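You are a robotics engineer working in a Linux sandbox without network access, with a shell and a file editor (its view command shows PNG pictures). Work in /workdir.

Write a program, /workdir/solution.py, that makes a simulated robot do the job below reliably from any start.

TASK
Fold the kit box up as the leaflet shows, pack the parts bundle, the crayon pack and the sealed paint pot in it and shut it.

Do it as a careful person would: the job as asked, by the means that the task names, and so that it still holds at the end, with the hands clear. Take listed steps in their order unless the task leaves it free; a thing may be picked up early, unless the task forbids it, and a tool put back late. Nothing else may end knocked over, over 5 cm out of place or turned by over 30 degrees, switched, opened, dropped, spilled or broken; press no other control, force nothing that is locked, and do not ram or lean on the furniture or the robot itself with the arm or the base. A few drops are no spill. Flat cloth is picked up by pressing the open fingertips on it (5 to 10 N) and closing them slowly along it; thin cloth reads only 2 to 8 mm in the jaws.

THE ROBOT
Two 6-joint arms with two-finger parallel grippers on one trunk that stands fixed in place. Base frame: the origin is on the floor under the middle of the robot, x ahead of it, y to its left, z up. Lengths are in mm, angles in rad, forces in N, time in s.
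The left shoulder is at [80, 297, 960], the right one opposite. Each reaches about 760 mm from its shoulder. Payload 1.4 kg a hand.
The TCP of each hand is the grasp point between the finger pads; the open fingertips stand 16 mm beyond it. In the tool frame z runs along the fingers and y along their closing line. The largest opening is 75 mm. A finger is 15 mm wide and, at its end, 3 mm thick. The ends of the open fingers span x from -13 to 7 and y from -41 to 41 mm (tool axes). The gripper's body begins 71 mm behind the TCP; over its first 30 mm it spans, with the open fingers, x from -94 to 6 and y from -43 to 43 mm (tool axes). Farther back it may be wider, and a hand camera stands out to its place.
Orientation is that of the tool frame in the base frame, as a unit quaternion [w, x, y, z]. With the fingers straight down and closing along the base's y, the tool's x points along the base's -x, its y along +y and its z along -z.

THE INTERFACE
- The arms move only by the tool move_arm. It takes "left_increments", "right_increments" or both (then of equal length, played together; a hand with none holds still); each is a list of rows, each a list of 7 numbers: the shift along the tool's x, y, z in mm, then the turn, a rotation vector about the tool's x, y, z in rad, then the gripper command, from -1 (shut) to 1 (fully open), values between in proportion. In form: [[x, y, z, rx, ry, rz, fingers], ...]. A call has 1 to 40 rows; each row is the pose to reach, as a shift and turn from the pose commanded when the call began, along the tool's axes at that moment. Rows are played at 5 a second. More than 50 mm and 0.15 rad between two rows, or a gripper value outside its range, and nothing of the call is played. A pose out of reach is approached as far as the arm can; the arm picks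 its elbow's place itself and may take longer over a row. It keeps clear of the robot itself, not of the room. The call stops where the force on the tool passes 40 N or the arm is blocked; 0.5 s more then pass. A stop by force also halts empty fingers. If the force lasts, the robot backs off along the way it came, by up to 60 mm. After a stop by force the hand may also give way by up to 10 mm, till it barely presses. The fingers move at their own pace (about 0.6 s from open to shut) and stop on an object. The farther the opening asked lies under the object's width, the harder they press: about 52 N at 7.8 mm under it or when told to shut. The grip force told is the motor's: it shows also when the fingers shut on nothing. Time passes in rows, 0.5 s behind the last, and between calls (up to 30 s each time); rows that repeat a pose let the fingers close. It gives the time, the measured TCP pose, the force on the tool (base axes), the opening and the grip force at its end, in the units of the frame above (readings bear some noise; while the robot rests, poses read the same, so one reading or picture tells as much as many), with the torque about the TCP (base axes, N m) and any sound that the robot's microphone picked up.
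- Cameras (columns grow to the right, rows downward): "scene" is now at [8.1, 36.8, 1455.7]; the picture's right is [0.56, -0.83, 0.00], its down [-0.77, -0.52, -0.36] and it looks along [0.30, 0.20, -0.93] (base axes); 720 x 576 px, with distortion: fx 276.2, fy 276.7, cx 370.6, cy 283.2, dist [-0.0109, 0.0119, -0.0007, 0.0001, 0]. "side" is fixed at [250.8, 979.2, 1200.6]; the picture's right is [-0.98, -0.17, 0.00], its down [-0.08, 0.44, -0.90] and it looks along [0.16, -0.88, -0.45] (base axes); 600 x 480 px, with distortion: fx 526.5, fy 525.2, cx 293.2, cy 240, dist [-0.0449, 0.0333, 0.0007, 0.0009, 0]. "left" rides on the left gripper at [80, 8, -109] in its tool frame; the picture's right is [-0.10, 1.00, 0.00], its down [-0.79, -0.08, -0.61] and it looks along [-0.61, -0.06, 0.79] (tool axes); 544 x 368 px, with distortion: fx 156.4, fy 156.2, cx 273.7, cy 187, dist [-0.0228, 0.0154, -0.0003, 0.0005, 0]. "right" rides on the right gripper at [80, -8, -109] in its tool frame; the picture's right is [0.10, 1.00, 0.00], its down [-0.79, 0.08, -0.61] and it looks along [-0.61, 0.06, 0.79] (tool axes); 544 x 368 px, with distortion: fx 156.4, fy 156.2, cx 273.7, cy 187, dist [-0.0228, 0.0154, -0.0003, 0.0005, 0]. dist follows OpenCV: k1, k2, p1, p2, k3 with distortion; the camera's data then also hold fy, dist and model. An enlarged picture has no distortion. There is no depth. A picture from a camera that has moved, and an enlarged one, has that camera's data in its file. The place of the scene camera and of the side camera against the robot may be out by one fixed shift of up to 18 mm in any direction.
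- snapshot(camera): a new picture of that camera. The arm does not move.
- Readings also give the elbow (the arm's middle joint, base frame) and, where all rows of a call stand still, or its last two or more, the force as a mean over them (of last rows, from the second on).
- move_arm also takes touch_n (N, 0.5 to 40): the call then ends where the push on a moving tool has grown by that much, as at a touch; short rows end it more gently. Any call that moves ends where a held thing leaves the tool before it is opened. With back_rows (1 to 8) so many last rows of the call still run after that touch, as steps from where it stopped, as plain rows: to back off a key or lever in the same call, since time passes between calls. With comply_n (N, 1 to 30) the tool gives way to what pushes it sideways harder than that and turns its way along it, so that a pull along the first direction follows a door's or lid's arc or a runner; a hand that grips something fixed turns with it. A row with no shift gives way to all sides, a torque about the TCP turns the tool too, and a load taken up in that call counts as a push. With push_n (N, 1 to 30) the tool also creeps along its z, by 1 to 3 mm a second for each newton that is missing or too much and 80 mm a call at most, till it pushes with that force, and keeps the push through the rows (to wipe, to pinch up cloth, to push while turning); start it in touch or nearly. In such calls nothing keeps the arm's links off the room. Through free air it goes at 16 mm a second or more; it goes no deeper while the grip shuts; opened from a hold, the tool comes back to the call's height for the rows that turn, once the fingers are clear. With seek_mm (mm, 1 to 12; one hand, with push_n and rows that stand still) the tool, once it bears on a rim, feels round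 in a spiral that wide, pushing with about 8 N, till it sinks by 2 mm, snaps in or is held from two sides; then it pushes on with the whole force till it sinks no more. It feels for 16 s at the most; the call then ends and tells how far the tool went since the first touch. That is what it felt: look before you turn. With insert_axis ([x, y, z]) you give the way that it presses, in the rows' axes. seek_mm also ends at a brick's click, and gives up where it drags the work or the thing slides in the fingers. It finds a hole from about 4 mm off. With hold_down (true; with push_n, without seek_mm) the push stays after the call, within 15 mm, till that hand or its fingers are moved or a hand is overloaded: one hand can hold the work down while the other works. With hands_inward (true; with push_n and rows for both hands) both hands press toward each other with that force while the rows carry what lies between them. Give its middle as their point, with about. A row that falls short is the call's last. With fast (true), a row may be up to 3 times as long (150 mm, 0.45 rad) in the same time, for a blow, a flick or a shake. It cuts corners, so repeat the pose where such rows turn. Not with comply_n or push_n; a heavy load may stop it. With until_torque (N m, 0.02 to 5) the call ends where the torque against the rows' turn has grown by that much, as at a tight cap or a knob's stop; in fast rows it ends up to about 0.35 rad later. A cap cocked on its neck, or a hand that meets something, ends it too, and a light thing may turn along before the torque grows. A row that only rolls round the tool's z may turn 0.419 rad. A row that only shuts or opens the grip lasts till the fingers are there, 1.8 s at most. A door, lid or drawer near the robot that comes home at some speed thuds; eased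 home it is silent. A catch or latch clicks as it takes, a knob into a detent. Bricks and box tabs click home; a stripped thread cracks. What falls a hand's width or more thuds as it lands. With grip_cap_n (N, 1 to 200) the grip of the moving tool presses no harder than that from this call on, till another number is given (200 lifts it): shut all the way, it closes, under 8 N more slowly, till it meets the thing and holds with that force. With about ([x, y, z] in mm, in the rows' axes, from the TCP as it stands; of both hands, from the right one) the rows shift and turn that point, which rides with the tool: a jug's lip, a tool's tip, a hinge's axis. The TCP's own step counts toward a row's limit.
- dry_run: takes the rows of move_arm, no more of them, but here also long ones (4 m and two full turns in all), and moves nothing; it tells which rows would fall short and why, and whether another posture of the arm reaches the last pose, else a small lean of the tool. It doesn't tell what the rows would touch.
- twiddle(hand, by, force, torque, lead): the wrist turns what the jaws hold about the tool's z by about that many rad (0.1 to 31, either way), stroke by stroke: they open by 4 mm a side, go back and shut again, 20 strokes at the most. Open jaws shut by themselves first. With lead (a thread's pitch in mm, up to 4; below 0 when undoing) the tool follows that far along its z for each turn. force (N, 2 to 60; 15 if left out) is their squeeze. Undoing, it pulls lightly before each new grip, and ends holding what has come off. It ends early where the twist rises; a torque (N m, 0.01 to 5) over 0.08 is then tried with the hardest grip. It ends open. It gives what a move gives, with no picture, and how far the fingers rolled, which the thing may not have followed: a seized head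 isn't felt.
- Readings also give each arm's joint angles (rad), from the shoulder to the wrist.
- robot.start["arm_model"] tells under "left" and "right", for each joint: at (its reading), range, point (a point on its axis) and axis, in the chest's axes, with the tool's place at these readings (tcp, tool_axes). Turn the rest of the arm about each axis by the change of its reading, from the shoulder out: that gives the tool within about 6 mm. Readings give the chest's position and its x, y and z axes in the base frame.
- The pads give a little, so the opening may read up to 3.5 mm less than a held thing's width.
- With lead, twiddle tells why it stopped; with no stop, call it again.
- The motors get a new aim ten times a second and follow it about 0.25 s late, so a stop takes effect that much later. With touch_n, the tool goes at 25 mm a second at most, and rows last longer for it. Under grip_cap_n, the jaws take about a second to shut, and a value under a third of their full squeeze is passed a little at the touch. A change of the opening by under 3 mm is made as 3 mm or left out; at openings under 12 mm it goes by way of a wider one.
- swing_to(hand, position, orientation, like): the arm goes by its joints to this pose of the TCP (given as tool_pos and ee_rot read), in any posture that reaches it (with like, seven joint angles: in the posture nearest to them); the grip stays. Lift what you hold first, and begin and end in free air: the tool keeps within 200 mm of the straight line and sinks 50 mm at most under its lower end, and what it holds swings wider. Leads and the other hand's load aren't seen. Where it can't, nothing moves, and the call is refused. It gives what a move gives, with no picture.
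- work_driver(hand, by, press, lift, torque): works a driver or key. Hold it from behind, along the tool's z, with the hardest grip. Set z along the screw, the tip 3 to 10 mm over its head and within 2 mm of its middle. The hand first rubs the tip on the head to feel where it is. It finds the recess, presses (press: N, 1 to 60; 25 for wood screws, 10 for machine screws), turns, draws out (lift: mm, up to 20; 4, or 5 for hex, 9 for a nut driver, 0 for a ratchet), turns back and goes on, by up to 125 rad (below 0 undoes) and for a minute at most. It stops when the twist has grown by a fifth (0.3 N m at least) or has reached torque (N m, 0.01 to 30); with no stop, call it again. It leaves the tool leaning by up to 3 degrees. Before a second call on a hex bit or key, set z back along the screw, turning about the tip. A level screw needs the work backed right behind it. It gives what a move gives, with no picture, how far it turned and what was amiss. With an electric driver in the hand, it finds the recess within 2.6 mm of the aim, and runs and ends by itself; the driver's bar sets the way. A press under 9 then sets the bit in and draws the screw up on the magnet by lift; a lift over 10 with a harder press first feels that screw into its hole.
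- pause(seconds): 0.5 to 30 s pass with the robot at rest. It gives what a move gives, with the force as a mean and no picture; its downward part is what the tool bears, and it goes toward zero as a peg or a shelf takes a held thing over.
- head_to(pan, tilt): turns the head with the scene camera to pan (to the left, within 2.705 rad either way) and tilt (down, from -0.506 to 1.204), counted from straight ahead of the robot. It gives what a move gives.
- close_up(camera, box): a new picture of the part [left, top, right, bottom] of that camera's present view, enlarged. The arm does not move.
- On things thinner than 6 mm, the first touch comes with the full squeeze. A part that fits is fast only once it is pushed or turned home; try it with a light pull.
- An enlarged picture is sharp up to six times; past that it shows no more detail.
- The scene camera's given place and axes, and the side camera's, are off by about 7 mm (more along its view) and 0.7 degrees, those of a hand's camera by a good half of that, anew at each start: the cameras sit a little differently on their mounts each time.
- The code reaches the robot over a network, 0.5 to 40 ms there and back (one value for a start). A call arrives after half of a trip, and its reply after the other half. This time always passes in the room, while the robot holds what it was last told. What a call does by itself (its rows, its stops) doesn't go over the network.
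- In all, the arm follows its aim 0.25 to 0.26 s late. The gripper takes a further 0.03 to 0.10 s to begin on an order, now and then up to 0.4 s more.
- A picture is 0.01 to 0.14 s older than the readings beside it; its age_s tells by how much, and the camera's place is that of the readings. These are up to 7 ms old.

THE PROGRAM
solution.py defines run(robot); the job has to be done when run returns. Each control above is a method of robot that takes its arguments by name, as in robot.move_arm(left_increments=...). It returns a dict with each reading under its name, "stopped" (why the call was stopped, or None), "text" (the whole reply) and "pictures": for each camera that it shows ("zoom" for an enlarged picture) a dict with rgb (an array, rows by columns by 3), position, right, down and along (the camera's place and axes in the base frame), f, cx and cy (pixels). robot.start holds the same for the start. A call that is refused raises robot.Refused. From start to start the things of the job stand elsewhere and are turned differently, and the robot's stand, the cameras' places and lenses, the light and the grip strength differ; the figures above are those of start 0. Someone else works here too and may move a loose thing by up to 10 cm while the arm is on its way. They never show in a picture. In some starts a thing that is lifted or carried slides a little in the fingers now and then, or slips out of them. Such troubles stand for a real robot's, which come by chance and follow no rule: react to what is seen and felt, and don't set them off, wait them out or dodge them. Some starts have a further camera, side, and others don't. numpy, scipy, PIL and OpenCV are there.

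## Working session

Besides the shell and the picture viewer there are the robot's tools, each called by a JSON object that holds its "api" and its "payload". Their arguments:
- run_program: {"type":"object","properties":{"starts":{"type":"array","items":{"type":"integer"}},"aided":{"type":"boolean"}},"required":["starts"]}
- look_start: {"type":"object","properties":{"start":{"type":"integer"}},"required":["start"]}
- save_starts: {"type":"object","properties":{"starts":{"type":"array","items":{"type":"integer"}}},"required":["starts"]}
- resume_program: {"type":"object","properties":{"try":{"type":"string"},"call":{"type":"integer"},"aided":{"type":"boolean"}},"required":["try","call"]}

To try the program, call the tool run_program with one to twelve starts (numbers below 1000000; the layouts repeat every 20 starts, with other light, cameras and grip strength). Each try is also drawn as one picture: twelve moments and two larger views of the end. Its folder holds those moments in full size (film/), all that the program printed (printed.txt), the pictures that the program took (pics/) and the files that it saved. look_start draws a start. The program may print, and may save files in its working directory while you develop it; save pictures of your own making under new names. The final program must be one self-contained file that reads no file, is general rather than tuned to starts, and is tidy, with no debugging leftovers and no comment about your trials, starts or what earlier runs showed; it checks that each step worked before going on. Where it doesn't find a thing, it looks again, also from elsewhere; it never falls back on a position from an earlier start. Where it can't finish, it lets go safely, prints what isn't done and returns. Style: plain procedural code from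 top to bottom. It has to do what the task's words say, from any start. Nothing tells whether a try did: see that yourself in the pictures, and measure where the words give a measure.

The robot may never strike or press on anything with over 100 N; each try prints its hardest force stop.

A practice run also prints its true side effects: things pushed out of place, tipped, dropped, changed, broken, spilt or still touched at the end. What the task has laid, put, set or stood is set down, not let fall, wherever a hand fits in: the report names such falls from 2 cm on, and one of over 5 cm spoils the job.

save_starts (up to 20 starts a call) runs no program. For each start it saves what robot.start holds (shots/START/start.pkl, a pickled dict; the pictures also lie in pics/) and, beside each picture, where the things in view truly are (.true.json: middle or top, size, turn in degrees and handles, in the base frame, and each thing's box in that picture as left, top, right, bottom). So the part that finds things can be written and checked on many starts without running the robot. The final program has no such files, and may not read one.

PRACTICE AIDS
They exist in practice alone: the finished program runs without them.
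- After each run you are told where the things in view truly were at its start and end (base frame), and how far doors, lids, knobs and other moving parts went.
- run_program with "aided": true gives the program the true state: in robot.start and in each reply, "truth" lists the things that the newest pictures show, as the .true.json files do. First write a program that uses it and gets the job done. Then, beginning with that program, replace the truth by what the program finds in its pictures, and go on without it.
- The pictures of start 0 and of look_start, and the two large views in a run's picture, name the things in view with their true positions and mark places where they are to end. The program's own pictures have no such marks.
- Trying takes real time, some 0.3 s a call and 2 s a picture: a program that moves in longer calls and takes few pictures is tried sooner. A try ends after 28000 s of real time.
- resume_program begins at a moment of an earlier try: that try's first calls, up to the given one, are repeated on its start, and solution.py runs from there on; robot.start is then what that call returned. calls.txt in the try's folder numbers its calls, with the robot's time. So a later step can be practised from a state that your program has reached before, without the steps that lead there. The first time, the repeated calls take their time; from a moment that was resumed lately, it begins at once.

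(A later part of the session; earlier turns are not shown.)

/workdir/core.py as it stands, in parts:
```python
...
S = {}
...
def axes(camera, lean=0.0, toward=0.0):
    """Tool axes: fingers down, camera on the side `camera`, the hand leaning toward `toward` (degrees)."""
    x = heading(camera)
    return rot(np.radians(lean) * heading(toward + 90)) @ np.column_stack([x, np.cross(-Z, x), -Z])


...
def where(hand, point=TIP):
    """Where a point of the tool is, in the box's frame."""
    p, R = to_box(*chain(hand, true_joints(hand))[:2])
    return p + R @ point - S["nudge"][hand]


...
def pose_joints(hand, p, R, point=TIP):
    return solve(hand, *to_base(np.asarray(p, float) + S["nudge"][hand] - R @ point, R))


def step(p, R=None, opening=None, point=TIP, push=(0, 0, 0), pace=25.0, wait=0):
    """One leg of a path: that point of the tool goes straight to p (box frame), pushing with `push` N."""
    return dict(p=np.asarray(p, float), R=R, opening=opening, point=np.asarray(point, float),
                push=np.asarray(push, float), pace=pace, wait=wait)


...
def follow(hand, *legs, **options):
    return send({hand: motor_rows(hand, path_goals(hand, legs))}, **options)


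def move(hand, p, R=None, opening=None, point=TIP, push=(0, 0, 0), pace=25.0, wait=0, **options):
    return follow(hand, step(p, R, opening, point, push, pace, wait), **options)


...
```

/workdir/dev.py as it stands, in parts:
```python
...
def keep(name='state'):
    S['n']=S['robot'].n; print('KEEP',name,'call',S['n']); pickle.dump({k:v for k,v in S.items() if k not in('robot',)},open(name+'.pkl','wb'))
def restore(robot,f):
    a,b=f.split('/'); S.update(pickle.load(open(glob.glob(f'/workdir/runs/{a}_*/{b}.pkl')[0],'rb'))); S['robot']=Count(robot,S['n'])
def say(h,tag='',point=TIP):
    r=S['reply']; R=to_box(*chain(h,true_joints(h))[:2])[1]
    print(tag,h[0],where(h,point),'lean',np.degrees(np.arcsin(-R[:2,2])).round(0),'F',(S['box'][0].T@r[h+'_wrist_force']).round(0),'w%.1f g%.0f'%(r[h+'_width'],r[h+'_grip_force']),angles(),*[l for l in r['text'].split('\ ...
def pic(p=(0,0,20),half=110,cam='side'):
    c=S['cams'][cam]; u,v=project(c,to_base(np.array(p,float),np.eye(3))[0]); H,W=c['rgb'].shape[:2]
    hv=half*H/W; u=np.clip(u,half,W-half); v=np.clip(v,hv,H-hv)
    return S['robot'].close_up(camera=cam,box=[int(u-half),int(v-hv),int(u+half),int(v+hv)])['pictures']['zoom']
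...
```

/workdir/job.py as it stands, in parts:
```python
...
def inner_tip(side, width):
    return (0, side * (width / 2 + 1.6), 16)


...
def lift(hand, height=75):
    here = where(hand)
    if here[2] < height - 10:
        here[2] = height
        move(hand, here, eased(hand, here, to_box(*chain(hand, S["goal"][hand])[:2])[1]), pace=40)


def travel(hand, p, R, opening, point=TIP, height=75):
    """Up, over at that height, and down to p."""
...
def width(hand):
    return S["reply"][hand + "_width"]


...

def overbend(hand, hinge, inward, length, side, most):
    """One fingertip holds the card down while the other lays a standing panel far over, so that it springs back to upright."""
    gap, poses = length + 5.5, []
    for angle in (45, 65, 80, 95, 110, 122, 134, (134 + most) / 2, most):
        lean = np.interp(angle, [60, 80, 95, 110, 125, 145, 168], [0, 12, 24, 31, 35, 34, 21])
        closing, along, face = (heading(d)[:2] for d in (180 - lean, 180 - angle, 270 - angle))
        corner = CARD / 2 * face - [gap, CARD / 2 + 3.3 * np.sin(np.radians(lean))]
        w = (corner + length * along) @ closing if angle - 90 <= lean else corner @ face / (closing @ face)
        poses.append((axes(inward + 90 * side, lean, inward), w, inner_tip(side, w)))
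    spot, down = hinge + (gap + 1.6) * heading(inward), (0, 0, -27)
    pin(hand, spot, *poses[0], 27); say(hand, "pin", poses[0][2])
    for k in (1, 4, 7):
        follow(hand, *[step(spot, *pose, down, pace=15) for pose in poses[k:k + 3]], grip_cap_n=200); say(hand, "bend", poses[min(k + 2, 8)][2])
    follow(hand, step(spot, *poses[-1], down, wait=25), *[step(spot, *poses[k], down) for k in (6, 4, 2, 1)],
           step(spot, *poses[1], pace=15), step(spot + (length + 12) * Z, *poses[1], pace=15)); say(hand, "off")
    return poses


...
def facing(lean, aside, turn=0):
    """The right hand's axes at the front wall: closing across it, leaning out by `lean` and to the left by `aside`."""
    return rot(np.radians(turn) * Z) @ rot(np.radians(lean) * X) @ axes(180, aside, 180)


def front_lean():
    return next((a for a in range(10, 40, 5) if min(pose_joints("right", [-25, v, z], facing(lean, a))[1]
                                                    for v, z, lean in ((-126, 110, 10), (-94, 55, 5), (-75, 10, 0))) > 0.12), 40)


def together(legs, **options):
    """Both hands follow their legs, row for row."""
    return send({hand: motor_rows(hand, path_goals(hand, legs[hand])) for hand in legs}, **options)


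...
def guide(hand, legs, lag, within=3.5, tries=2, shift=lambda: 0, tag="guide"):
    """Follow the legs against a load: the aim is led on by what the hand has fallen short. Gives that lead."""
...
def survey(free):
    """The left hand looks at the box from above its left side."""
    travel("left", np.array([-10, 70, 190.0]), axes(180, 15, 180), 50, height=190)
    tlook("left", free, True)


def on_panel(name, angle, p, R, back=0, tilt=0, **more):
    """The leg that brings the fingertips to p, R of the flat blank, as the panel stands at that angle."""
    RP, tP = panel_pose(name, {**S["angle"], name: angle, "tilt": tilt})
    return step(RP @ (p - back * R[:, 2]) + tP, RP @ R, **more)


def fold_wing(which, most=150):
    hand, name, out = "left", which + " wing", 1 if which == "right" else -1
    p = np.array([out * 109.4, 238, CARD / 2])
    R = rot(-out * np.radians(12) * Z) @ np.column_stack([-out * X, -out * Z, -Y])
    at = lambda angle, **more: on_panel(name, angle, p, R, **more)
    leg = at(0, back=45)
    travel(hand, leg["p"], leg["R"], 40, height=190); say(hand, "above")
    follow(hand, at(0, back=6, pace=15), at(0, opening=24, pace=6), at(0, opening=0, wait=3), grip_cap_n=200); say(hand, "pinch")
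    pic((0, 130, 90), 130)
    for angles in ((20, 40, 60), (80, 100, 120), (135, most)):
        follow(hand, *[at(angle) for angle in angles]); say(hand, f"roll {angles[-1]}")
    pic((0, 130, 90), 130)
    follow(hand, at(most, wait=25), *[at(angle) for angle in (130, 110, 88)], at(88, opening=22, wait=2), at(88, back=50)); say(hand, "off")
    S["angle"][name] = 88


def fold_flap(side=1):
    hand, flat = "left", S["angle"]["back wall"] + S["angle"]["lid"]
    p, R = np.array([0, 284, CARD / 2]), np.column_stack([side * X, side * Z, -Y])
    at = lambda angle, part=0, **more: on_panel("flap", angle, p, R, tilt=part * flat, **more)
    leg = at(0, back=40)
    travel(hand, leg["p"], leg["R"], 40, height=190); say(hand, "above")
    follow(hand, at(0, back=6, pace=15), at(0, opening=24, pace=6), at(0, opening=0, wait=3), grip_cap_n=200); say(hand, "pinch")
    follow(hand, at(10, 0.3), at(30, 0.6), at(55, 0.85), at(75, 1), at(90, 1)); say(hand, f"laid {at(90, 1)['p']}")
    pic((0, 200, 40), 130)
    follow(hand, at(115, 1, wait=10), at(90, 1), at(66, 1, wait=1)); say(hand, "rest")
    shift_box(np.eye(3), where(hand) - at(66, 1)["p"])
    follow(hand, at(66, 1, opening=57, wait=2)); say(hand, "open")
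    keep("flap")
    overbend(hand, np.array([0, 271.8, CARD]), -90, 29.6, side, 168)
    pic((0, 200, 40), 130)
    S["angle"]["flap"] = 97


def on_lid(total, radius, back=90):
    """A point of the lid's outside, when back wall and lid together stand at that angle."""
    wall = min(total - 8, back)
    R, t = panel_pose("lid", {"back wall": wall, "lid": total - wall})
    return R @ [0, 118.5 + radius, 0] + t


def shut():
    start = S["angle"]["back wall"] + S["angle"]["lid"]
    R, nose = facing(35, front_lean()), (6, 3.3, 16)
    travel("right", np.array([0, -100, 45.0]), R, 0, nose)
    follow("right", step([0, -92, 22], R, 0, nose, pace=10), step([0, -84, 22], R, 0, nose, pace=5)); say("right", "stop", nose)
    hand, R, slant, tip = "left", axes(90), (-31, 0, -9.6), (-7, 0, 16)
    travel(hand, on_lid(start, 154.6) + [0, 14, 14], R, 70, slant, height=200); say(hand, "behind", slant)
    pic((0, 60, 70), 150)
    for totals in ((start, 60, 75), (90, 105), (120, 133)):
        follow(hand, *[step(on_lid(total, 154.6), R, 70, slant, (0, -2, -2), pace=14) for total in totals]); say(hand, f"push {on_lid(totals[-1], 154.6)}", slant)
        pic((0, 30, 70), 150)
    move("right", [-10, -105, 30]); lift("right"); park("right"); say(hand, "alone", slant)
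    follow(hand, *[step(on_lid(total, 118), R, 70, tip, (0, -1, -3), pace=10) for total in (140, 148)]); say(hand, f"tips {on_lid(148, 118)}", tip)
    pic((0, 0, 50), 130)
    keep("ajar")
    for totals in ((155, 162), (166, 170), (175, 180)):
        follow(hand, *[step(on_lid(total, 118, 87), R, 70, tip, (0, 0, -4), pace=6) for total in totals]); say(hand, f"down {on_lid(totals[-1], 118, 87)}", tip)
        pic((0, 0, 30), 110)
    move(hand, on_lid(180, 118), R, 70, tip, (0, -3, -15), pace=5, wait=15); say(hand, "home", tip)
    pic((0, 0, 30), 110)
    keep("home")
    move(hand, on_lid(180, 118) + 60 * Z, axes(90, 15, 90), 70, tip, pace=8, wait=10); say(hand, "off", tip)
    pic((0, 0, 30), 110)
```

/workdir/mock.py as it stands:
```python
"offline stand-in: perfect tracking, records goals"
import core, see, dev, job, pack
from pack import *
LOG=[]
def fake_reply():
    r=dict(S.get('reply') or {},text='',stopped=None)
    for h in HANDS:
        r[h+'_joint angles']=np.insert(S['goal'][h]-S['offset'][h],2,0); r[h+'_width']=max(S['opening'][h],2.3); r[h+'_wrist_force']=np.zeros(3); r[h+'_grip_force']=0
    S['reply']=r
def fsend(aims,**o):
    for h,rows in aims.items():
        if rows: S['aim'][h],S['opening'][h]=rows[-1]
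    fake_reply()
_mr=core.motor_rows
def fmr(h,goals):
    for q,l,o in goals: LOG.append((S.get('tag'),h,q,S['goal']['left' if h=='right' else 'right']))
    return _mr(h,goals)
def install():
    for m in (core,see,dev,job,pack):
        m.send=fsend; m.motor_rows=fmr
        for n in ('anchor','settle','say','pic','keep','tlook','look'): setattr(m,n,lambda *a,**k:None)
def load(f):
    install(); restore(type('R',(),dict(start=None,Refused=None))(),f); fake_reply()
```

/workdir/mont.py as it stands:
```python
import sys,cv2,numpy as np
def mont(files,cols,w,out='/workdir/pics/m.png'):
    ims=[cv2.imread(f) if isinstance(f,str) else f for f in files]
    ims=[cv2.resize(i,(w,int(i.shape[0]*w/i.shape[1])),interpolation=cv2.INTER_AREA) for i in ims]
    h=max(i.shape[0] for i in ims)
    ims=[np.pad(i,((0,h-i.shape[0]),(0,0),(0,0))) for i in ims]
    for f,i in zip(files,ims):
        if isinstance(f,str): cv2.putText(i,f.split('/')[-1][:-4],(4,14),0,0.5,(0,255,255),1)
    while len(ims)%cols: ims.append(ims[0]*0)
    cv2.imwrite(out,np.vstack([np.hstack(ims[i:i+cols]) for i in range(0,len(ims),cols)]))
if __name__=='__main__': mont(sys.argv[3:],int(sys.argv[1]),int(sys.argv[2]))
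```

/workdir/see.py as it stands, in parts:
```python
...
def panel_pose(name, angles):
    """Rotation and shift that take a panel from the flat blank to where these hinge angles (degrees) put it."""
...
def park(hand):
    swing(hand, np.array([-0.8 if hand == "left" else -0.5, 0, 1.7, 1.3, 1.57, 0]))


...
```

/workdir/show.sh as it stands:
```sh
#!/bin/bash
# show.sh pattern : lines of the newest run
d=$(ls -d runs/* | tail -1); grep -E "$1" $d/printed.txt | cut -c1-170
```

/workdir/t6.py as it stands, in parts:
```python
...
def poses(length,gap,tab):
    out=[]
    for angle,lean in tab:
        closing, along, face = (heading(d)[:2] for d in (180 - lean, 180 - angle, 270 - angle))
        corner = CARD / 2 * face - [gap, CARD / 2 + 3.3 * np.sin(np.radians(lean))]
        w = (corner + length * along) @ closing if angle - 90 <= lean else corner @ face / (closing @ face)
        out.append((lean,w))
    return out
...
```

View /workdir/pics/m.png

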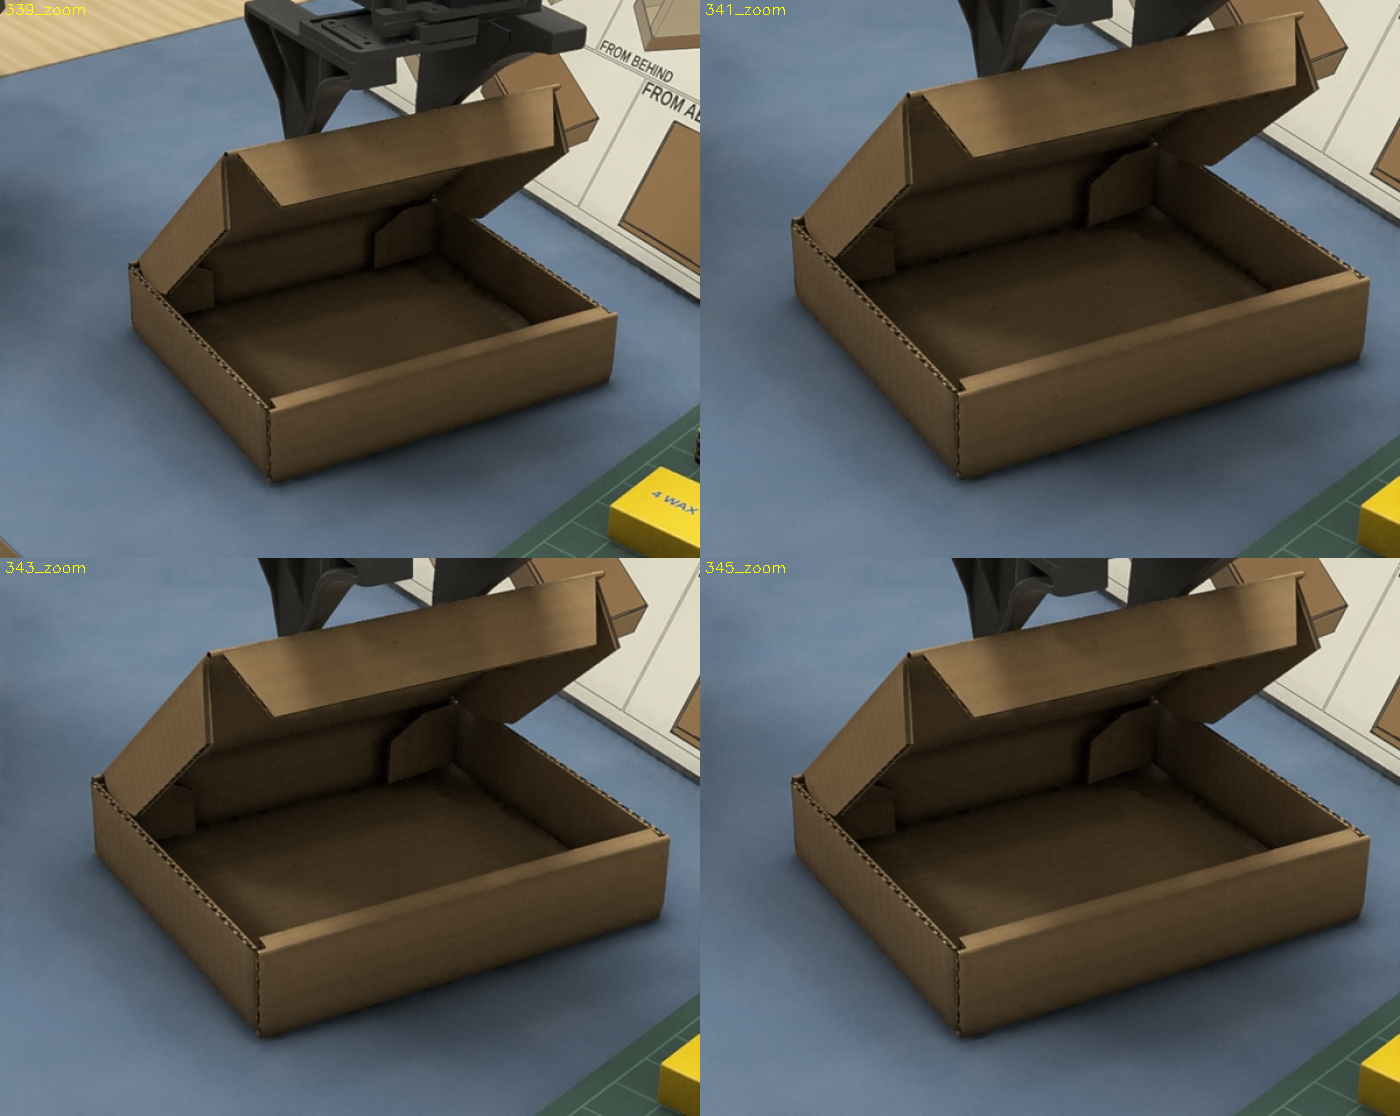

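```bash
cd /workdir
python3 - <<'E'
s=open('job.py').read()
s=s.replace('def fold_wing(which, most=150):','def fold_wing(which, most=166):').replace('np.array([out * 109.4, 238, CARD / 2])','np.array([out * 114, 246, CARD / 2])')
s=s.replace('(80, 100, 120), (135, most)):','(80, 100, 120), (135, 150, most)):').replace('for angle in (130, 110, 88)], at(88, opening=22, wait=2), at(88, back=50))','for angle in (145, 128, 110, 94)], at(94, opening=22, wait=2), at(94, back=50))')
s=s.replace('''step(spot, *poses[1], pace=15), step(spot + (length + 12) * Z, *poses[1], pace=15)); say(hand, "off")
    return poses''','''step(spot, *poses[1], pace=15)); say(hand, "eased")
    return poses''')
s=s.replace('''    overbend(hand, hinge, inward, length, side, most)
    S["angle"][name] = 88''','''    overbend(hand, hinge, inward, length, side, most)
    lift(hand)
    S["angle"][name] = 88''')
s=s.replace('''    overbend(hand, np.array([0, 271.8, CARD]), -90, 29.6, side, 168)
    pic((0, 200, 40), 130)
''','''    overbend(hand, np.array([0, 271.8, CARD]), -90, 29.6, side, 168)
    R, tip = axes(-90 + 90 * side), inner_tip(side, 66)
    spots = [on_panel("lid", S["angle"]["lid"], np.array([0, 226, CARD + 3]), R, tilt=part * flat)["p"] for part in (0.95, 0.75, 0.5, 0.25, 0)]
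    follow(hand, *[step(spot, R, 66, tip, pace=12) for spot in spots], step(spots[-1] + [0, -5, 70], R, 66, tip)); say(hand, "off")
    pic((0, 200, 40), 130)
''')
open('job.py','w').write(s)
E
cat runs/073_start18/solution.py runs/075_start18/solution.py
cat > solution.py <<'E'
import sys; sys.path.insert(0,'/workdir')
from pack import *
def run(robot):
    restore(robot,'072/up')
    survey(["back wall","lid"])
    fold_wing("right"); fold_wing("left")
    survey(["back wall","lid"]); keep("wings")
    fold_flap(-1)
    survey(["back wall","lid","flap"]); keep("done")
    shut()
E
python3 -c "
from mock import *
load('072/up'); job.fold_wing('right'); job.fold_wing('left'); job.fold_flap(-1); job.shut(); print(len(LOG))"
```

```text
import sys; sys.path.insert(0,'/workdir')
from job import *
def run(robot):
    restore(robot,'072/up')
    survey(["back wall","lid"])
    fold_wing("right")
    survey(["back wall","lid","right wing"])
    keep('rw')
    fold_wing("left")
    survey(["back wall","lid","left wing"])
    pic((0,100,60),130)
    keep('wings')
import sys; sys.path.insert(0,'/workdir')
from job import *
def run(robot):
    restore(robot,'073/wings')
    fold_flap(-1)
    survey(["back wall","lid","flap"])
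    pic((0,100,60),130)
    keep('done')Traceback (most recent call last):
  File "<string>", line 3, in <module>
    load('072/up'); job.fold_wing('right'); job.fold_wing('left'); job.fold_flap(-1); job.shut(); print(len(LOG))
                                                                                      ~~~~~~~~^^
  File "/workdir/job.py", line 333, in shut
    follow(hand, *[step(on_lid(total, 118), R, 70, tip, (0, -1, -3), pace=10) for total in (140, 148)]); say(hand, f"tips {on_lid(148, 118)}", tip)
    ~~~~~~^^^^^^^^^^^^^^^^^^^^^^^^^^^^^^^^^^^^^^^^^^^^^^^^^^^^^^^^^^^^^^^^^^^^^^^^^^^^^^^^^^^^^^^^^^^^^
  File "/workdir/core.py", line 221, in follow
    return send({hand: motor_rows(hand, path_goals(hand, legs))}, **options)
                                        ~~~~~~~~~~^^^^^^^^^^^^
  File "/workdir/core.py", line 203, in path_goals
    raise Stuck(f"the {hand} hand can't reach {leg['p'].round()} {q1.round(2)}")
core.Stuck: the left hand can't reach [  0.  -8. 115.] [ 0.6  1.2  0.4  1.5  1.6 -0.3]
```

```bash
cd /workdir && python3 - <<'E'
s=open('job.py').read()
old=s[s.index('    hand, R, slant, tip = "left", axes(90)'):]
new='''    hand, slant, tip = "left", (-31, 0, -9.6), (-7, 0, 16)
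    R = lambda total: axes(90, np.interp(total, [90, 135], [0, 15]), 90)
    travel(hand, on_lid(start, 154.6) + [0, 14, 14], R(start), 70, slant, height=200); say(hand, "behind", slant)
    for totals in ((start, 60, 75, 90, 105), (120, 135)):
        follow(hand, *[step(on_lid(total, 154.6), R(total), 70, slant, (0, -2, -2), pace=14) for total in totals]); say(hand, f"push {on_lid(totals[-1], 154.6)}", slant)
    pic((0, 30, 70), 150)
    move("right", [-10, -105, 30]); lift("right"); park("right")
    R = R(180)
    follow(hand, *[step(on_lid(total, 154.6), R, 70, slant, (0, -1, -3), pace=10) for total in (142, 148)]); say(hand, f"push {on_lid(148, 154.6)}", slant)
    pic((0, 0, 50), 130)
    keep("ajar")
    for totals in ((155, 162), (166, 170), (175, 180)):
        follow(hand, *[step(on_lid(total, 118, 87), R, 70, tip, (0, 0, -4), pace=6) for total in totals]); say(hand, f"down {on_lid(totals[-1], 118, 87)}", tip)
        pic((0, 0, 30), 110)
    move(hand, on_lid(180, 118), R, 70, tip, (0, -3, -15), pace=5, wait=15); say(hand, "home", tip)
    pic((0, 0, 30), 110)
    keep("home")
    move(hand, on_lid(180, 118) + 60 * Z, R, 70, tip, pace=8, wait=10); say(hand, "off", tip)
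    pic((0, 0, 30), 110)
'''
s=s.replace(old,new)
open('job.py','w').write(s)
E
python3 -c "
from mock import *
load('072/up'); job.fold_wing('right'); job.fold_wing('left'); job.fold_flap(-1); job.shut(); print(len(LOG))"
```

```text
461
```

{"api": "resume_program", "payload": {"try": "072_start18", "call": 209, "aided": true}}

```text
start 18: the program ran to its end; ended at 492 s after 79 calls; force stops 0; side effects: kit box lid is still touched; picture: runs/082_start18/film.png
truly, at the start (base frame, mm): kit box middle [376.0, 122.0, 741.0], turned 35.0 degrees; parts bundle middle [658.0, -39.0, 755.0], turned -37.0 degrees; kit box inside top [375.0, 123.0, 743.0], turned 35.0 degrees; crayon pack middle [610.0, -103.0, 755.0], turned -37.0 degrees; sealed paint pot middle [563.0, -168.0, 759.0], turned -37.0 degrees; kit box left side middle [284.0, 57.0, 741.0], turned to 0.0 degrees (shut 90.0, open 0.0); kit box left front ear middle [342.0, -25.0, 741.0], turned to 0.0 degrees (shut 90.0, open 0.0); kit box back wall middle [319.0, 204.0, 741.0], turned to -0.0 degrees (shut 90.0, open 0.0); kit box left back ear middle [227.0, 139.0, 741.0], turned to 0.0 degrees (shut 90.0, open 0.0); kit box front wall middle [434.0, 40.0, 741.0], turned to -0.0 degrees (shut 90.0, open 0.0); kit box wall top middle [446.0, 22.0, 741.0], turned to 0.0 degrees (shut 90.0, open 0.0); kit box right side middle [468.0, 187.0, 741.0], turned to 0.0 degrees (shut 90.0, open 0.0); kit box inner wall middle [459.0, 4.0, 741.0], turned to 0.0 degrees (shut 90.0, open 0.0); kit box lid middle [264.0, 282.0, 741.0], turned to 0.0 degrees (shut 90.0, open 0.0); kit box right back ear middle [411.0, 268.0, 741.0], turned to 0.0 degrees (shut 90.0, open 0.0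); kit box left lid wing middle [178.0, 225.0, 741.0], turned to 0.0 degrees (shut 90.0, open 0.0)
truly, at the end (base frame, mm): kit box middle [483.0, 14.0, 741.0], turned 36.0 degrees; parts bundle middle [658.0, -39.0, 755.0], turned -37.0 degrees; kit box inside top [482.0, 16.0, 743.0], turned 36.0 degrees; crayon pack middle [610.0, -103.0, 755.0], turned -37.0 degrees; sealed paint pot middle [563.0, -168.0, 759.0], turned -37.0 degrees; kit box lid middle [469.0, 34.0, 818.0], turned to 69.9 degrees (shut 90.0, open 0.0); kit box lid flap middle [511.0, -23.0, 845.0], turned to 98.4 degrees (shut 90.0, open 0.0); kit box right lid wing middle [546.0, 79.0, 808.0], turned to 89.7 degrees (shut 90.0, open 0.0); kit box left lid wing middle [402.0, -27.0, 808.0], turned to 89.1 degrees (shut 90.0, open 0.0); kit box wall top middle [530.0, -49.0, 779.0], turned to 81.0 degrees (shut 90.0, open 0.0); kit box inner wall middle [527.0, -46.0, 761.0], turned to 97.7 degrees (shut 90.0, open 0.0); kit box front wall middle [532.0, -51.0, 760.0], turned to 89.2 degrees (shut 90.0, open 0.0); kit box back wall middle [432.0, 83.0, 760.0], turned to 78.3 degrees (shut 90.0, open 0.0); kit box right side middle [559.0, 70.0, 760.0], turned to 90.4 degrees (shut 90.0, open 0.0); kit box left side middle [407.0, -42.0, 760.0], turned to 89.4 degrees (shut 90.0, open 0.0); kit box right back ear middle [495.0, 120.0, 760.0], turned to 92.4 degrees (shut 90.0, open 0.0)
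truly, parts that move: kit box left side turns from 90 (shut) to 0 (open) degrees: 0 at the start, 0 to 89.4 on the way, 89.4 at the end; kit box left front ear turns from 90 (shut) to 0 (open) degrees: 0 at the start, 0 to 89.4 on the way, 89.4 at the end; kit box back wall turns from 90 (shut) to 0 (open) degrees: -0 at the start, -0 to 90.9 on the way, 78.3 at the end; kit box left back ear turns from 90 (shut) to 0 (open) degrees: 0 at the start, 0 to 94.5 on the way, 94.2 at the end; kit box front wall turns from 90 (shut) to 0 (open) degrees: -0 at the start, -0 to 89.3 on the way, 89.2 at the end; kit box wall top turns from 90 (shut) to 0 (open) degrees: 0 at the start, 0 to 81 on the way, 81 at the end; kit box right side turns from 90 (shut) to 0 (open) degrees: 0 at the start, 0 to 90.6 on the way, 90.4 at the end; kit box inner wall turns from 90 (shut) to 0 (open) degrees: 0 at the start, 0 to 97.8 on the way, 97.7 at the end
0 l [-74.4 178.4 135.4] lean [ 6. 35.] F [-2. -1.  1.] w1.9 g57 LW=112 box 469,36,753 37 t5
roll 166 l [-62.5 186.6 127.9] lean [11. 43.] F [-3.  0.  4.] w1.9 g58 LID=14 LW=152 FL=-12 box 478,39,766 41 t12
off l [-86.7 208.1 175.7] lean [ 1. 32.] F [-1. -0. -3.] w21.7 g0 LID=8 LW=89 FL=-1 box 464,40,741 35 t0
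  look 188 [10.6  3.  -0.1] 2.1 BW=39 LID=5
KEEP wings call 242
above l [  0.6 256.2 168. ] lean [-0. 46.] F [-1. -1.  4.] w39.9 g0 
pinch l [ -0.9 228.1 139.8] lean [ 0. 45.] F [-1.  1.  2.] w2.3 g58  box 465,40,743 36 t1
laid [  0.  271.8  13.6] l [  0.6 269.4  14.3] lean [-0.  0.] F [-2.  4.  2.] w2.3 g58 FL=88 box 460,55,802 36 t43
rest l [  0.4 276.7  13.1] lean [-0. 24.] F [ 0. -1.  2.] w2.3 g58 FL=64 box 456,56,802 35 t44
open l [ -0.1 277.   12.5] lean [-0. 24.] F [-2.  0.  2.] w56.6 g0 LID=6 FL=60 box 462,47,786 35 t33
KEEP flap call 250
pin l [  0.2 236.6  -0.5] lean [-1. -0.] F [ 2. -1. 18.] w56.6 g1  box 458,53,799 35 t42
bend l [  1.5 234.5  -0.6] lean [ -0. -24.] F [-2.  6. 24.] w41.0 g0 FL=92 box 458,53,800 35 t42
bend l [  1.7 234.2  -0.6] lean [  0. -34.] F [-1.  5. 26.] w23.9 g0 FL=130
bend l [  3.4 236.3  -0. ] lean [ -1. -21.] F [ 2. -3. 22.] w10.3 g0 FL=168
eased l [ -1.6 261.5   5.6] lean [ 1. -3.] F [ 1. -1. -2.] w50.5 g0 FL=98 box 459,52,798 36 t41
off l [ -1.6 212.1 172.5] lean [0. 0.] F [ 1.  0. -3.] w66.5 g0  box 471,34,741 35 t0
  look 209 [ 2.2 -8.7 -0.3] -0.3 BW=34 LID=5 FL=89
KEEP done call 263
stop r [  1.6 -84.4  25.3] lean [-20. -32.] F [ 9. -5. -2.] w0.0 g39 
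behind l [  0.4 249.2 131.1] lean [-0.  0.] F [-1.  1.  3.] w69.5 g0 
push [  0.   42.8 188. ] l [  1.8  32.8 185.9] lean [-0.  7.] F [ 3. -2.  1.] w69.5 g0 LID=18 box 474,29,742 36 t0
push [  0.  -26.9 148.6] l [  0.4 -28.4 147.8] lean [-0. 15.] F [-3. 11.  1.] w69.5 g0 BW=91 LID=48 box 474,29,743 36 t1
push [  0.  -48.9 121.4] l [  0.8 -50.3 117.1] lean [-0. 15.] F [-3. 13. -0.] w69.5 g0 LID=66 box 478,24,741 35 t0
KEEP ajar call 278
down [  0.  -28.4  76. ] l [ -2.7 -24.4  70.2] lean [ 0. 14.] F [-0.  3.  2.] w69.5 g0 LID=72 box 475,26,741 36 t0
down [  0.  -32.5  60.1] l [ -3.1 -28.1  52.6] lean [ 0. 14.] F [0. 3. 2.] w69.5 g0 LID=84
down [  0.  -34.6  39.6] l [ -2.8 -28.1  39.5] lean [ 0. 14.] F [-1.  3.  7.] w69.5 g0 LID=92 box 474,27,741 36 t0
home l [ -4.7 -28.9  37.2] lean [ 0. 13.] F [-2.  6. 16.] w69.5 g0  box 475,26,741 36 t0
KEEP home call 286
off l [  1.3 -35.8 104.7] lean [-1. 15.] F [ 0. -0. -2.] w69.5 g0 RBE=92 BW=78 LID=70 box 483,14,741 36 t0
```

```bash
cd /workdir && ./show.sh 'roll 166|^off|SOUND'; python3 mont.py 3 560 $(ls runs/082_start18/pics/*zoom.png | tail -6)
```

```text
roll 166 l [ 61.3 190.2 122.1] lean [-10.  42.] F [ 2. -4. -0.] w1.5 g58 RW=154 FL=-5 box 448,20,750 27 t4
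off l [ 87.4 208.7 174.7] lean [-1. 32.] F [-3.  2. -4.] w21.7 g0 LID=8 RW=90 FL=-1 box 454,29,741 32 t0
roll 166 l [-62.5 186.6 127.9] lean [11. 43.] F [-3.  0.  4.] w1.9 g58 LID=14 LW=152 FL=-12 box 478,39,766 41 t12
off l [-86.7 208.1 175.7] lean [ 1. 32.] F [-1. -0. -3.] w21.7 g0 LID=8 LW=89 FL=-1 box 464,40,741 35 t0
off l [ -1.6 212.1 172.5] lean [0. 0.] F [ 1.  0. -3.] w66.5 g0  box 471,34,741 35 t0
off l [  1.3 -35.8 104.7] lean [-1. 15.] F [ 0. -0. -2.] w69.5 g0 RBE=92 BW=78 LID=70 box 483,14,741 36 t0
```

View /workdir/pics/m.png

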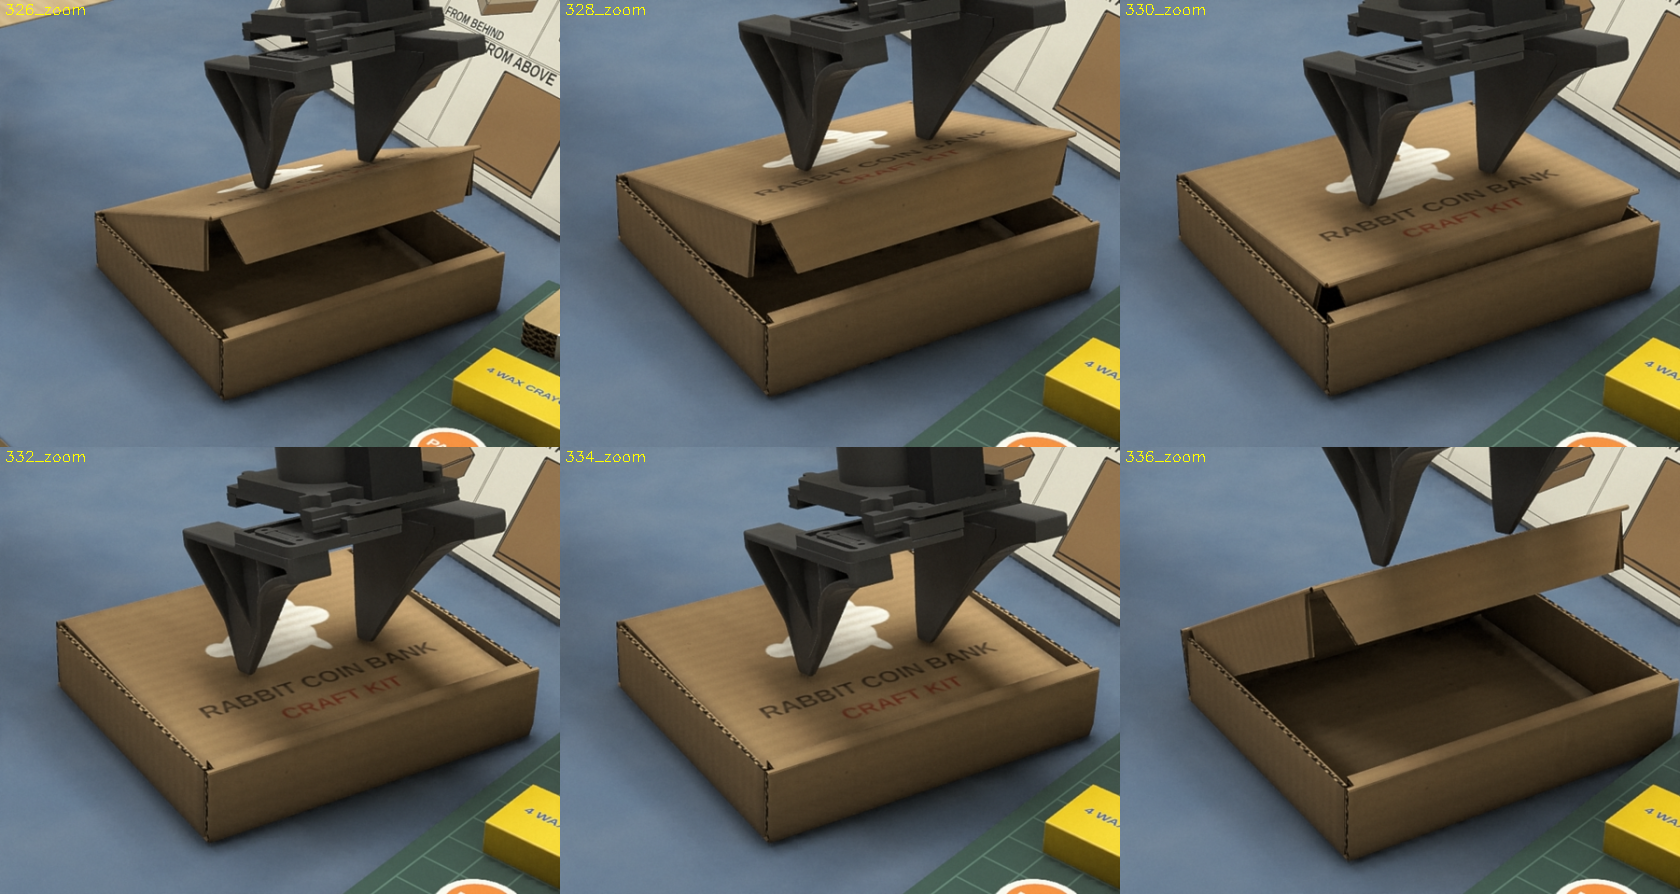

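```bash
cd /workdir
python3 - <<'E'
s=open('job.py').read()
old=s[s.index('    pic((0, 200, 40), 130)\n    follow(hand, at(115'):]
new='''    follow(hand, at(115, 1, wait=10), at(90, 1), at(66, 1), *[at(62, part) for part in (0.75, 0.5, 0.25, 0.05)],
           at(62, opening=30, wait=2), at(62, back=40)); say(hand, "off")
    S["angle"]["flap"] = 60


def on_lid(total, radius):
    """A point of the lid's outside, when back wall and lid together stand at that angle."""
    wall = min(total - 10, 90)
    R, t = panel_pose("lid", {"back wall": wall, "lid": total - wall})
    return R @ [0, 118.5 + radius, 0] + t


def over_hinge(total, push, **more):
    """The left hand's leg that has one fingertip on the lid and the other behind the back wall."""
    spot = on_lid(total, 58)
    _, dv, dz = spot - [0, 84, 30]
    w = np.hypot(dv, dz) - 3.3
    return step(spot, axes(180, np.degrees(np.arctan2(dz, -dv)), 90), w, (0, -w / 2 - 3.3, 16), push, **more)


def shut():
    start, aside = S["angle"]["back wall"] + S["angle"]["lid"], front_lean()
    R, nose = facing(25, aside), (6, 3.3, 16)
    travel("right", np.array([0, -100, 45.0]), R, 0, nose)
    follow("right", step([0, -92, 22], R, 0, nose, pace=10), step([0, -84, 22], R, 0, nose, pace=5)); say("right", "stop", nose)
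    hand, face, tip = "left", (0, -43.4, -4), (0, -40.8, 16)
    R = lambda lean: axes(180, lean, 90)
    travel(hand, on_lid(start, 154.6) + [0, 16, 0], R(-8), 75, face, height=200); say(hand, "behind", face)
    follow(hand, *[step(on_lid(total, 154.6), R(-8), 75, face, pace=14) for total in (start, 60, 75, 90, 102)]); say(hand, f"push {on_lid(102, 154.6)}", face)
    pic((0, 30, 70), 150)
    for path in (((112, 110, 0), (120, 80, 8), (128, 60, 15)), ((140, 58, 20), (150, 58, 24), (158, 58, 26))):
        follow(hand, *[step(on_lid(total, radius), R(lean), 75, tip, (0, -1, -1), pace=10) for total, radius, lean in path]); say(hand, f"slide {on_lid(*path[-1][:2])}", tip)
    pic((0, 0, 50), 130)
    keep("ajar")
    tuck()


def tuck():
    hand, aside, nose = "left", front_lean(), (6, 3.3, 16)
    rear = lambda: where(hand, (0, width(hand) / 2, 16))
    guide(hand, [over_hinge(160, (0, -1, -1), pace=5)], np.zeros(3), 2, 3, tag="ajar")
    pic((0, 0, 50), 130)
    R = facing(8, aside)
    leg = lambda v, z, push=0: step([0, v, z], R, 0, nose, (0, push, 0), pace=6)
    follow("right", step([0, -102, 30], facing(20, aside), 0, nose), leg(-100, 58))
    lag = guide("right", [leg(-86, 56, 1), leg(-76, 50, 2), leg(-67, 46, 2)], np.zeros(3), 2.5, 3, lambda: (rear() - [0, 84, 30]) * Y, "tuck")
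    pic((0, -30, 50), 110)
    guide(hand, [over_hinge(total, (0, -2, -3), pace=3) for total in (167, 173)], np.zeros(3), 2, 3, tag="down")
    pic((0, -30, 50), 110)
    follow("right", step([0, -100, 50], R, 0, nose)); say("right", "away")
    guide(hand, [over_hinge(181, (0, -1, -8), pace=3, wait=10)], np.zeros(3), 2, 3, tag="home")
    pic((0, -30, 50), 110)
    keep("home")
    leg = over_hinge(181, (0, 0, -4))
    follow(hand, dict(leg, opening=75, point=np.array([0, -40.8, 16]), wait=2))
    lift(hand, 110); say(hand, "off")
    S["reply"] = S["robot"].pause(seconds=10); say(hand, "later")
    pic((0, -30, 50), 110)
'''
s=s.replace(old,new)
open('job.py','w').write(s)
E
cat > solution.py <<'E'
import sys; sys.path.insert(0,'/workdir')
from pack import *
def run(robot):
    restore(robot,'082/wings')
    fold_flap(-1)
    survey(["back wall","lid","flap"]); keep("done")
    shut()
E
sed -i 's/restore(type(.R.,(),dict(start=None,Refused=None))(),f)/restore(type("R",(),dict(start=None,Refused=None,pause=lambda s,**k:S["reply"]))(),f)/' mock.py
python3 -c "
from mock import *
load('082/wings'); job.fold_flap(-1); job.shut(); print(len(LOG))"
```

```text
Traceback (most recent call last):
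  File "<string>", line 3, in <module>
    load('082/wings'); job.fold_flap(-1); job.shut(); print(len(LOG))
                                          ~~~~~~~~^^
  File "/workdir/job.py", line 324, in shut
    travel("right", np.array([0, -100, 45.0]), R, 0, nose)
    ~~~~~~^^^^^^^^^^^^^^^^^^^^^^^^^^^^^^^^^^^^^^^^^^^^^^^^
  File "/workdir/job.py", line 37, in travel
    move(hand, p, R, opening, point, pace=25)
    ~~~~^^^^^^^^^^^^^^^^^^^^^^^^^^^^^^^^^^^^^
  File "/workdir/core.py", line 225, in move
    return follow(hand, step(p, R, opening, point, push, pace, wait), **options)
  File "/workdir/core.py", line 221, in follow
    return send({hand: motor_rows(hand, path_goals(hand, legs))}, **options)
                                        ~~~~~~~~~~^^^^^^^^^^^^
  File "/workdir/core.py", line 203, in path_goals
    raise Stuck(f"the {hand} hand can't reach {leg['p'].round()} {q1.round(2)}")
core.Stuck: the right hand can't reach [   0. -100.   45.] [ 0.4  1.3  0.4  1.2  1.1 -0.2]
```

```bash
cd /workdir && python3 - <<'E'
s=open('job.py').read()
old=s[s.index('def front_lean():'):s.index('def together')]
new='''def front_lean(poses=((-25, -126, 110, 10), (-25, -94, 55, 5), (-25, -75, 10, 0))):
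    return next((a for a in range(10, 45, 3) if min(pose_joints("right", p, facing(lean, a))[1] for *p, lean in poses) > 0.12), 45)


'''
s=s.replace(old,new)
s=s.replace('''S["angle"]["lid"], front_lean()
    R, nose = facing(25''','''S["angle"]["lid"], front_lean([(0, -100, 45, 25), (0, -84, 22, 25)])
    R, nose = facing(25''')
s=s.replace('''hand, aside, nose = "left", front_lean(), (6, 3.3, 16)''','''hand, aside, nose = "left", front_lean([(0, -100, 58, 8), (0, -62, 46, 8), (0, -102, 30, 20)]), (6, 3.3, 16)''')
open('job.py','w').write(s)
E
python3 -c "
from mock import *
load('082/wings'); job.fold_flap(-1); job.shut(); print(len(LOG),front_lean([(0, -100, 58, 8), (0, -62, 46, 8), (0, -102, 30, 20)]))"
```

```text
190 19
```

{"api": "resume_program", "payload": {"try": "082_start18", "call": 242, "aided": true}}

```text
start 18: the program ran to its end; ended at 498 s after 52 calls; force stops 0; side effects: kit box lid is still touched; picture: runs/083_start18/film.png
truly, at the start (base frame, mm): kit box middle [376.0, 122.0, 741.0], turned 35.0 degrees; parts bundle middle [658.0, -39.0, 755.0], turned -37.0 degrees; kit box inside top [375.0, 123.0, 743.0], turned 35.0 degrees; crayon pack middle [610.0, -103.0, 755.0], turned -37.0 degrees; sealed paint pot middle [563.0, -168.0, 759.0], turned -37.0 degrees; kit box left side middle [284.0, 57.0, 741.0], turned to 0.0 degrees (shut 90.0, open 0.0); kit box left front ear middle [342.0, -25.0, 741.0], turned to 0.0 degrees (shut 90.0, open 0.0); kit box back wall middle [319.0, 204.0, 741.0], turned to -0.0 degrees (shut 90.0, open 0.0); kit box left back ear middle [227.0, 139.0, 741.0], turned to 0.0 degrees (shut 90.0, open 0.0); kit box front wall middle [434.0, 40.0, 741.0], turned to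 -0.0 degrees (shut 90.0, open 0.0); kit box wall top middle [446.0, 22.0, 741.0], turned to 0.0 degrees (shut 90.0, open 0.0); kit box right side middle [468.0, 187.0, 741.0], turned to 0.0 degrees (shut 90.0, open 0.0); kit box inner wall middle [459.0, 4.0, 741.0], turned to 0.0 degrees (shut 90.0, open 0.0); kit box lid middle [264.0, 282.0, 741.0], turned to 0.0 degrees (shut 90.0, open 0.0); kit box right back ear middle [411.0, 268.0, 741.0], turned to 0.0 degrees (shut 90.0, open 0.0); kit box left lid wing middle [178.0, 225.0, 741.0], turned to 0.0 degrees (shut 90.0, open 0.0)
truly, at the end (base frame, mm): kit box middle [482.0, 12.0, 741.0], turned 36.0 degrees; parts bundle middle [658.0, -39.0, 755.0], turned -37.0 degrees; kit box inside top [481.0, 13.0, 743.0], turned 36.0 degrees; crayon pack middle [610.0, -104.0, 755.0], turned -37.0 degrees; sealed paint pot middle [563.0, -168.0, 759.0], turned -37.0 degrees; kit box wall top middle [528.0, -51.0, 779.0], turned to 81.1 degrees (shut 90.0, open 0.0); kit box lid middle [450.0, 55.0, 838.0], turned to 59.2 degrees (shut 90.0, open 0.0); kit box inner wall middle [526.0, -48.0, 761.0], turned to 97.6 degrees (shut 90.0, open 0.0); kit box front wall middle [530.0, -54.0, 760.0], turned to 89.2 degrees (shut 90.0, open 0.0); kit box right lid wing middle [529.0, 98.0, 833.0], turned to 89.7 degrees (shut 90.0, open 0.0); kit box lid flap middle [484.0, 9.0, 903.0], turned to 47.7 degrees (shut 90.0, open 0.0); kit box left front ear middle [470.0, -94.0, 761.0], turned to 89.4 degrees (shut 90.0, open 0.0); kit box back wall middle [428.0, 84.0, 758.0], turned to 65.4 degrees (shut 90.0, open 0.0); goods board middle [610.0, -104.0, 743.0], turned -37.0 degrees; kit box left lid wing middle [385.0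, -9.0, 833.0], turned to 89.1 degrees (shut 90.0, open 0.0); kit box right back ear middle [495.0, 117.0, 760.0], turned to 94.9 degrees (shut 90.0, open 0.0)
truly, parts that move: kit box left side turns from 90 (shut) to 0 (open) degrees: 0 at the start, 0 to 88.5 on the way, 88.4 at the end; kit box left front ear turns from 90 (shut) to 0 (open) degrees: 0 at the start, 0 to 89.4 on the way, 89.4 at the end; kit box back wall turns from 90 (shut) to 0 (open) degrees: -0 at the start, -0 to 90.9 on the way, 65.4 at the end; kit box left back ear turns from 90 (shut) to 0 (open) degrees: 0 at the start, 0 to 95.1 on the way, 95.1 at the end; kit box front wall turns from 90 (shut) to 0 (open) degrees: -0 at the start, -0 to 89.3 on the way, 89.2 at the end; kit box wall top turns from 90 (shut) to 0 (open) degrees: 0 at the start, 0 to 81.1 on the way, 81.1 at the end; kit box right side turns from 90 (shut) to 0 (open) degrees: 0 at the start, 0 to 90.6 on the way, 90.4 at the end; kit box inner wall turns from 90 (shut) to 0 (open) degrees: 0 at the start, 0 to 97.8 on the way, 97.6 at the end
61 box 471,37,741 36 t0
  look 175 [ 4.  -5.4  0.2] 0.6 BW=35 LID=7 FL=61
KEEP done call 252
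stop r [  1.8 -84.2  25.3] lean [-23. -23.] F [ 1.  1. -0.] w0.0 g39 
behind l [  0.5 245.3 123.3] lean [-0. -8.] F [-0. -1.  1.] w74.9 g0 
push [  0.   50.7 189.9] l [ -1.   52.7 191.5] lean [-0. -9.] F [-3. 10. -2.] w74.9 g0 LID=17 box 473,33,741 36 t0
slide [ 0.  45.6 86.5] l [ 0.6 40.  94.8] lean [ 0. 17.] F [ 2. -2.  2.] w74.9 g0 BW=91 LID=34
slide [ 0.  28.2 61.3] l [-0.2 20.  70.6] lean [ 0. 28.] F [1. 0. 5.] w74.9 g0 LID=61
KEEP ajar call 265
ajar [ 2.  5. -7.] l [-1.7 22.5 66.2] lean [ 0. 29.] F [-3.  5.  4.] w60.0 g1 LID=63 box 474,33,741 36 t0
ajar [-1.  3. -5.] l [ 0.9 24.8 64.3] lean [ 0. 30.] F [-1. -0.  6.] w60.0 g1 
ajar [-1.  3. -4.] l [ 1.1 24.5 63.3] lean [-0. 30.] F [-1. -0.  5.] w60.0 g1 LID=65
tuck [-0. -5. -3.] r [  0.3 -85.7  59.3] lean [-19.  -8.] F [ 9. -3.  0.] w0.0 g39 
tuck [-1. -2. -1.] r [  1.1 -88.8  57.1] lean [-19.  -8.] F [2. 1. 4.] w0.0 g39 
tuck [-2.  1. -2.] r [  1.5 -80.9  51.8] lean [-20.  -8.] F [ 9. -4. -0.] w0.0 g39 FL=73
tuck [-2.  0. -1.] r [  1.9 -79.9  51.4] lean [-20.  -8.] F [10. -3. -0.] w0.0 g39 
tuck [-1.  3. -0.] r [  1.4 -74.1  46.1] lean [-20.  -8.] F [ 8. -4.  0.] w0.0 g39 FL=88
tuck [-2.  2. -1.] r [  1.9 -72.4  46.9] lean [-21.  -8.] F [16. -5. -1.] w0.0 g39 FL=90
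tuck [-1.  2.  1.] r [  0.9 -72.3  44.8] lean [-20.  -7.] F [ 9. -3. -1.] w0.0 g38 LID=67
down [ 1.  2. -8.] l [-1.3 23.4 61.1] lean [ 1. 22.] F [-3.  8.  7.] w60.0 g0 
down [ 1.  1. -7.] l [-1.1 24.  59.4] lean [ 1. 22.] F [-1.  4.  9.] w60.0 g0 
down [ 1.  3. -5.] l [-1.1 22.8 57.7] lean [ 1. 23.] F [-1.  4. 12.] w60.0 g0 
down [-1.  5. -3.] l [ 1.4 19.1 49.6] lean [ 1. 19.] F [-3.  9.  9.] w60.0 g0 LID=78 FL=89 box 476,33,741 36 t0
down [-2.  5. -4.] l [ 2.1 18.8 50.6] lean [ 1. 20.] F [ 3. -3.  8.] w60.0 g0 
down [-2.  4. -3.] l [ 2.  19.7 49.6] lean [ 0. 20.] F [ 2. -1.  8.] w60.0 g0 
away r [   5.9 -106.2   52.4] lean [-19.  -7.] F [-13.   3.  -0.] w0.0 g39 LID=80 FL=61 box 477,35,741 36 t0
home [-2.  3. -3.] l [ 2.5 20.3 41.5] lean [-0.  9.] F [-1.  6.  8.] w57.0 g0 LID=85 FL=40 box 477,34,741 36 t0
home [-3.  3. -4.] l [ 3.  20.1 42.5] lean [-1. 10.] F [ 2. -0.  6.] w57.4 g0 
home [-3.  4. -4.] l [ 2.6 19.8 42.6] lean [-1. 10.] F [ 4. -1.  9.] w57.4 g0 
KEEP home call 290
off l [  3.3  59.7 108.2] lean [0. 8.] F [ 0. -1. -3.] w74.9 g0 BW=66 LID=59 FL=48 box 482,12,741 36 t0
later l [  3.8  58.9 109.5] lean [0. 8.] F [-1.  0. -3.] w74.9 g0
```

```bash
cd /workdir && python3 mont.py 3 560 $(ls runs/083_start18/pics/*zoom.png | tail -6)
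```

```text
(no output)
```

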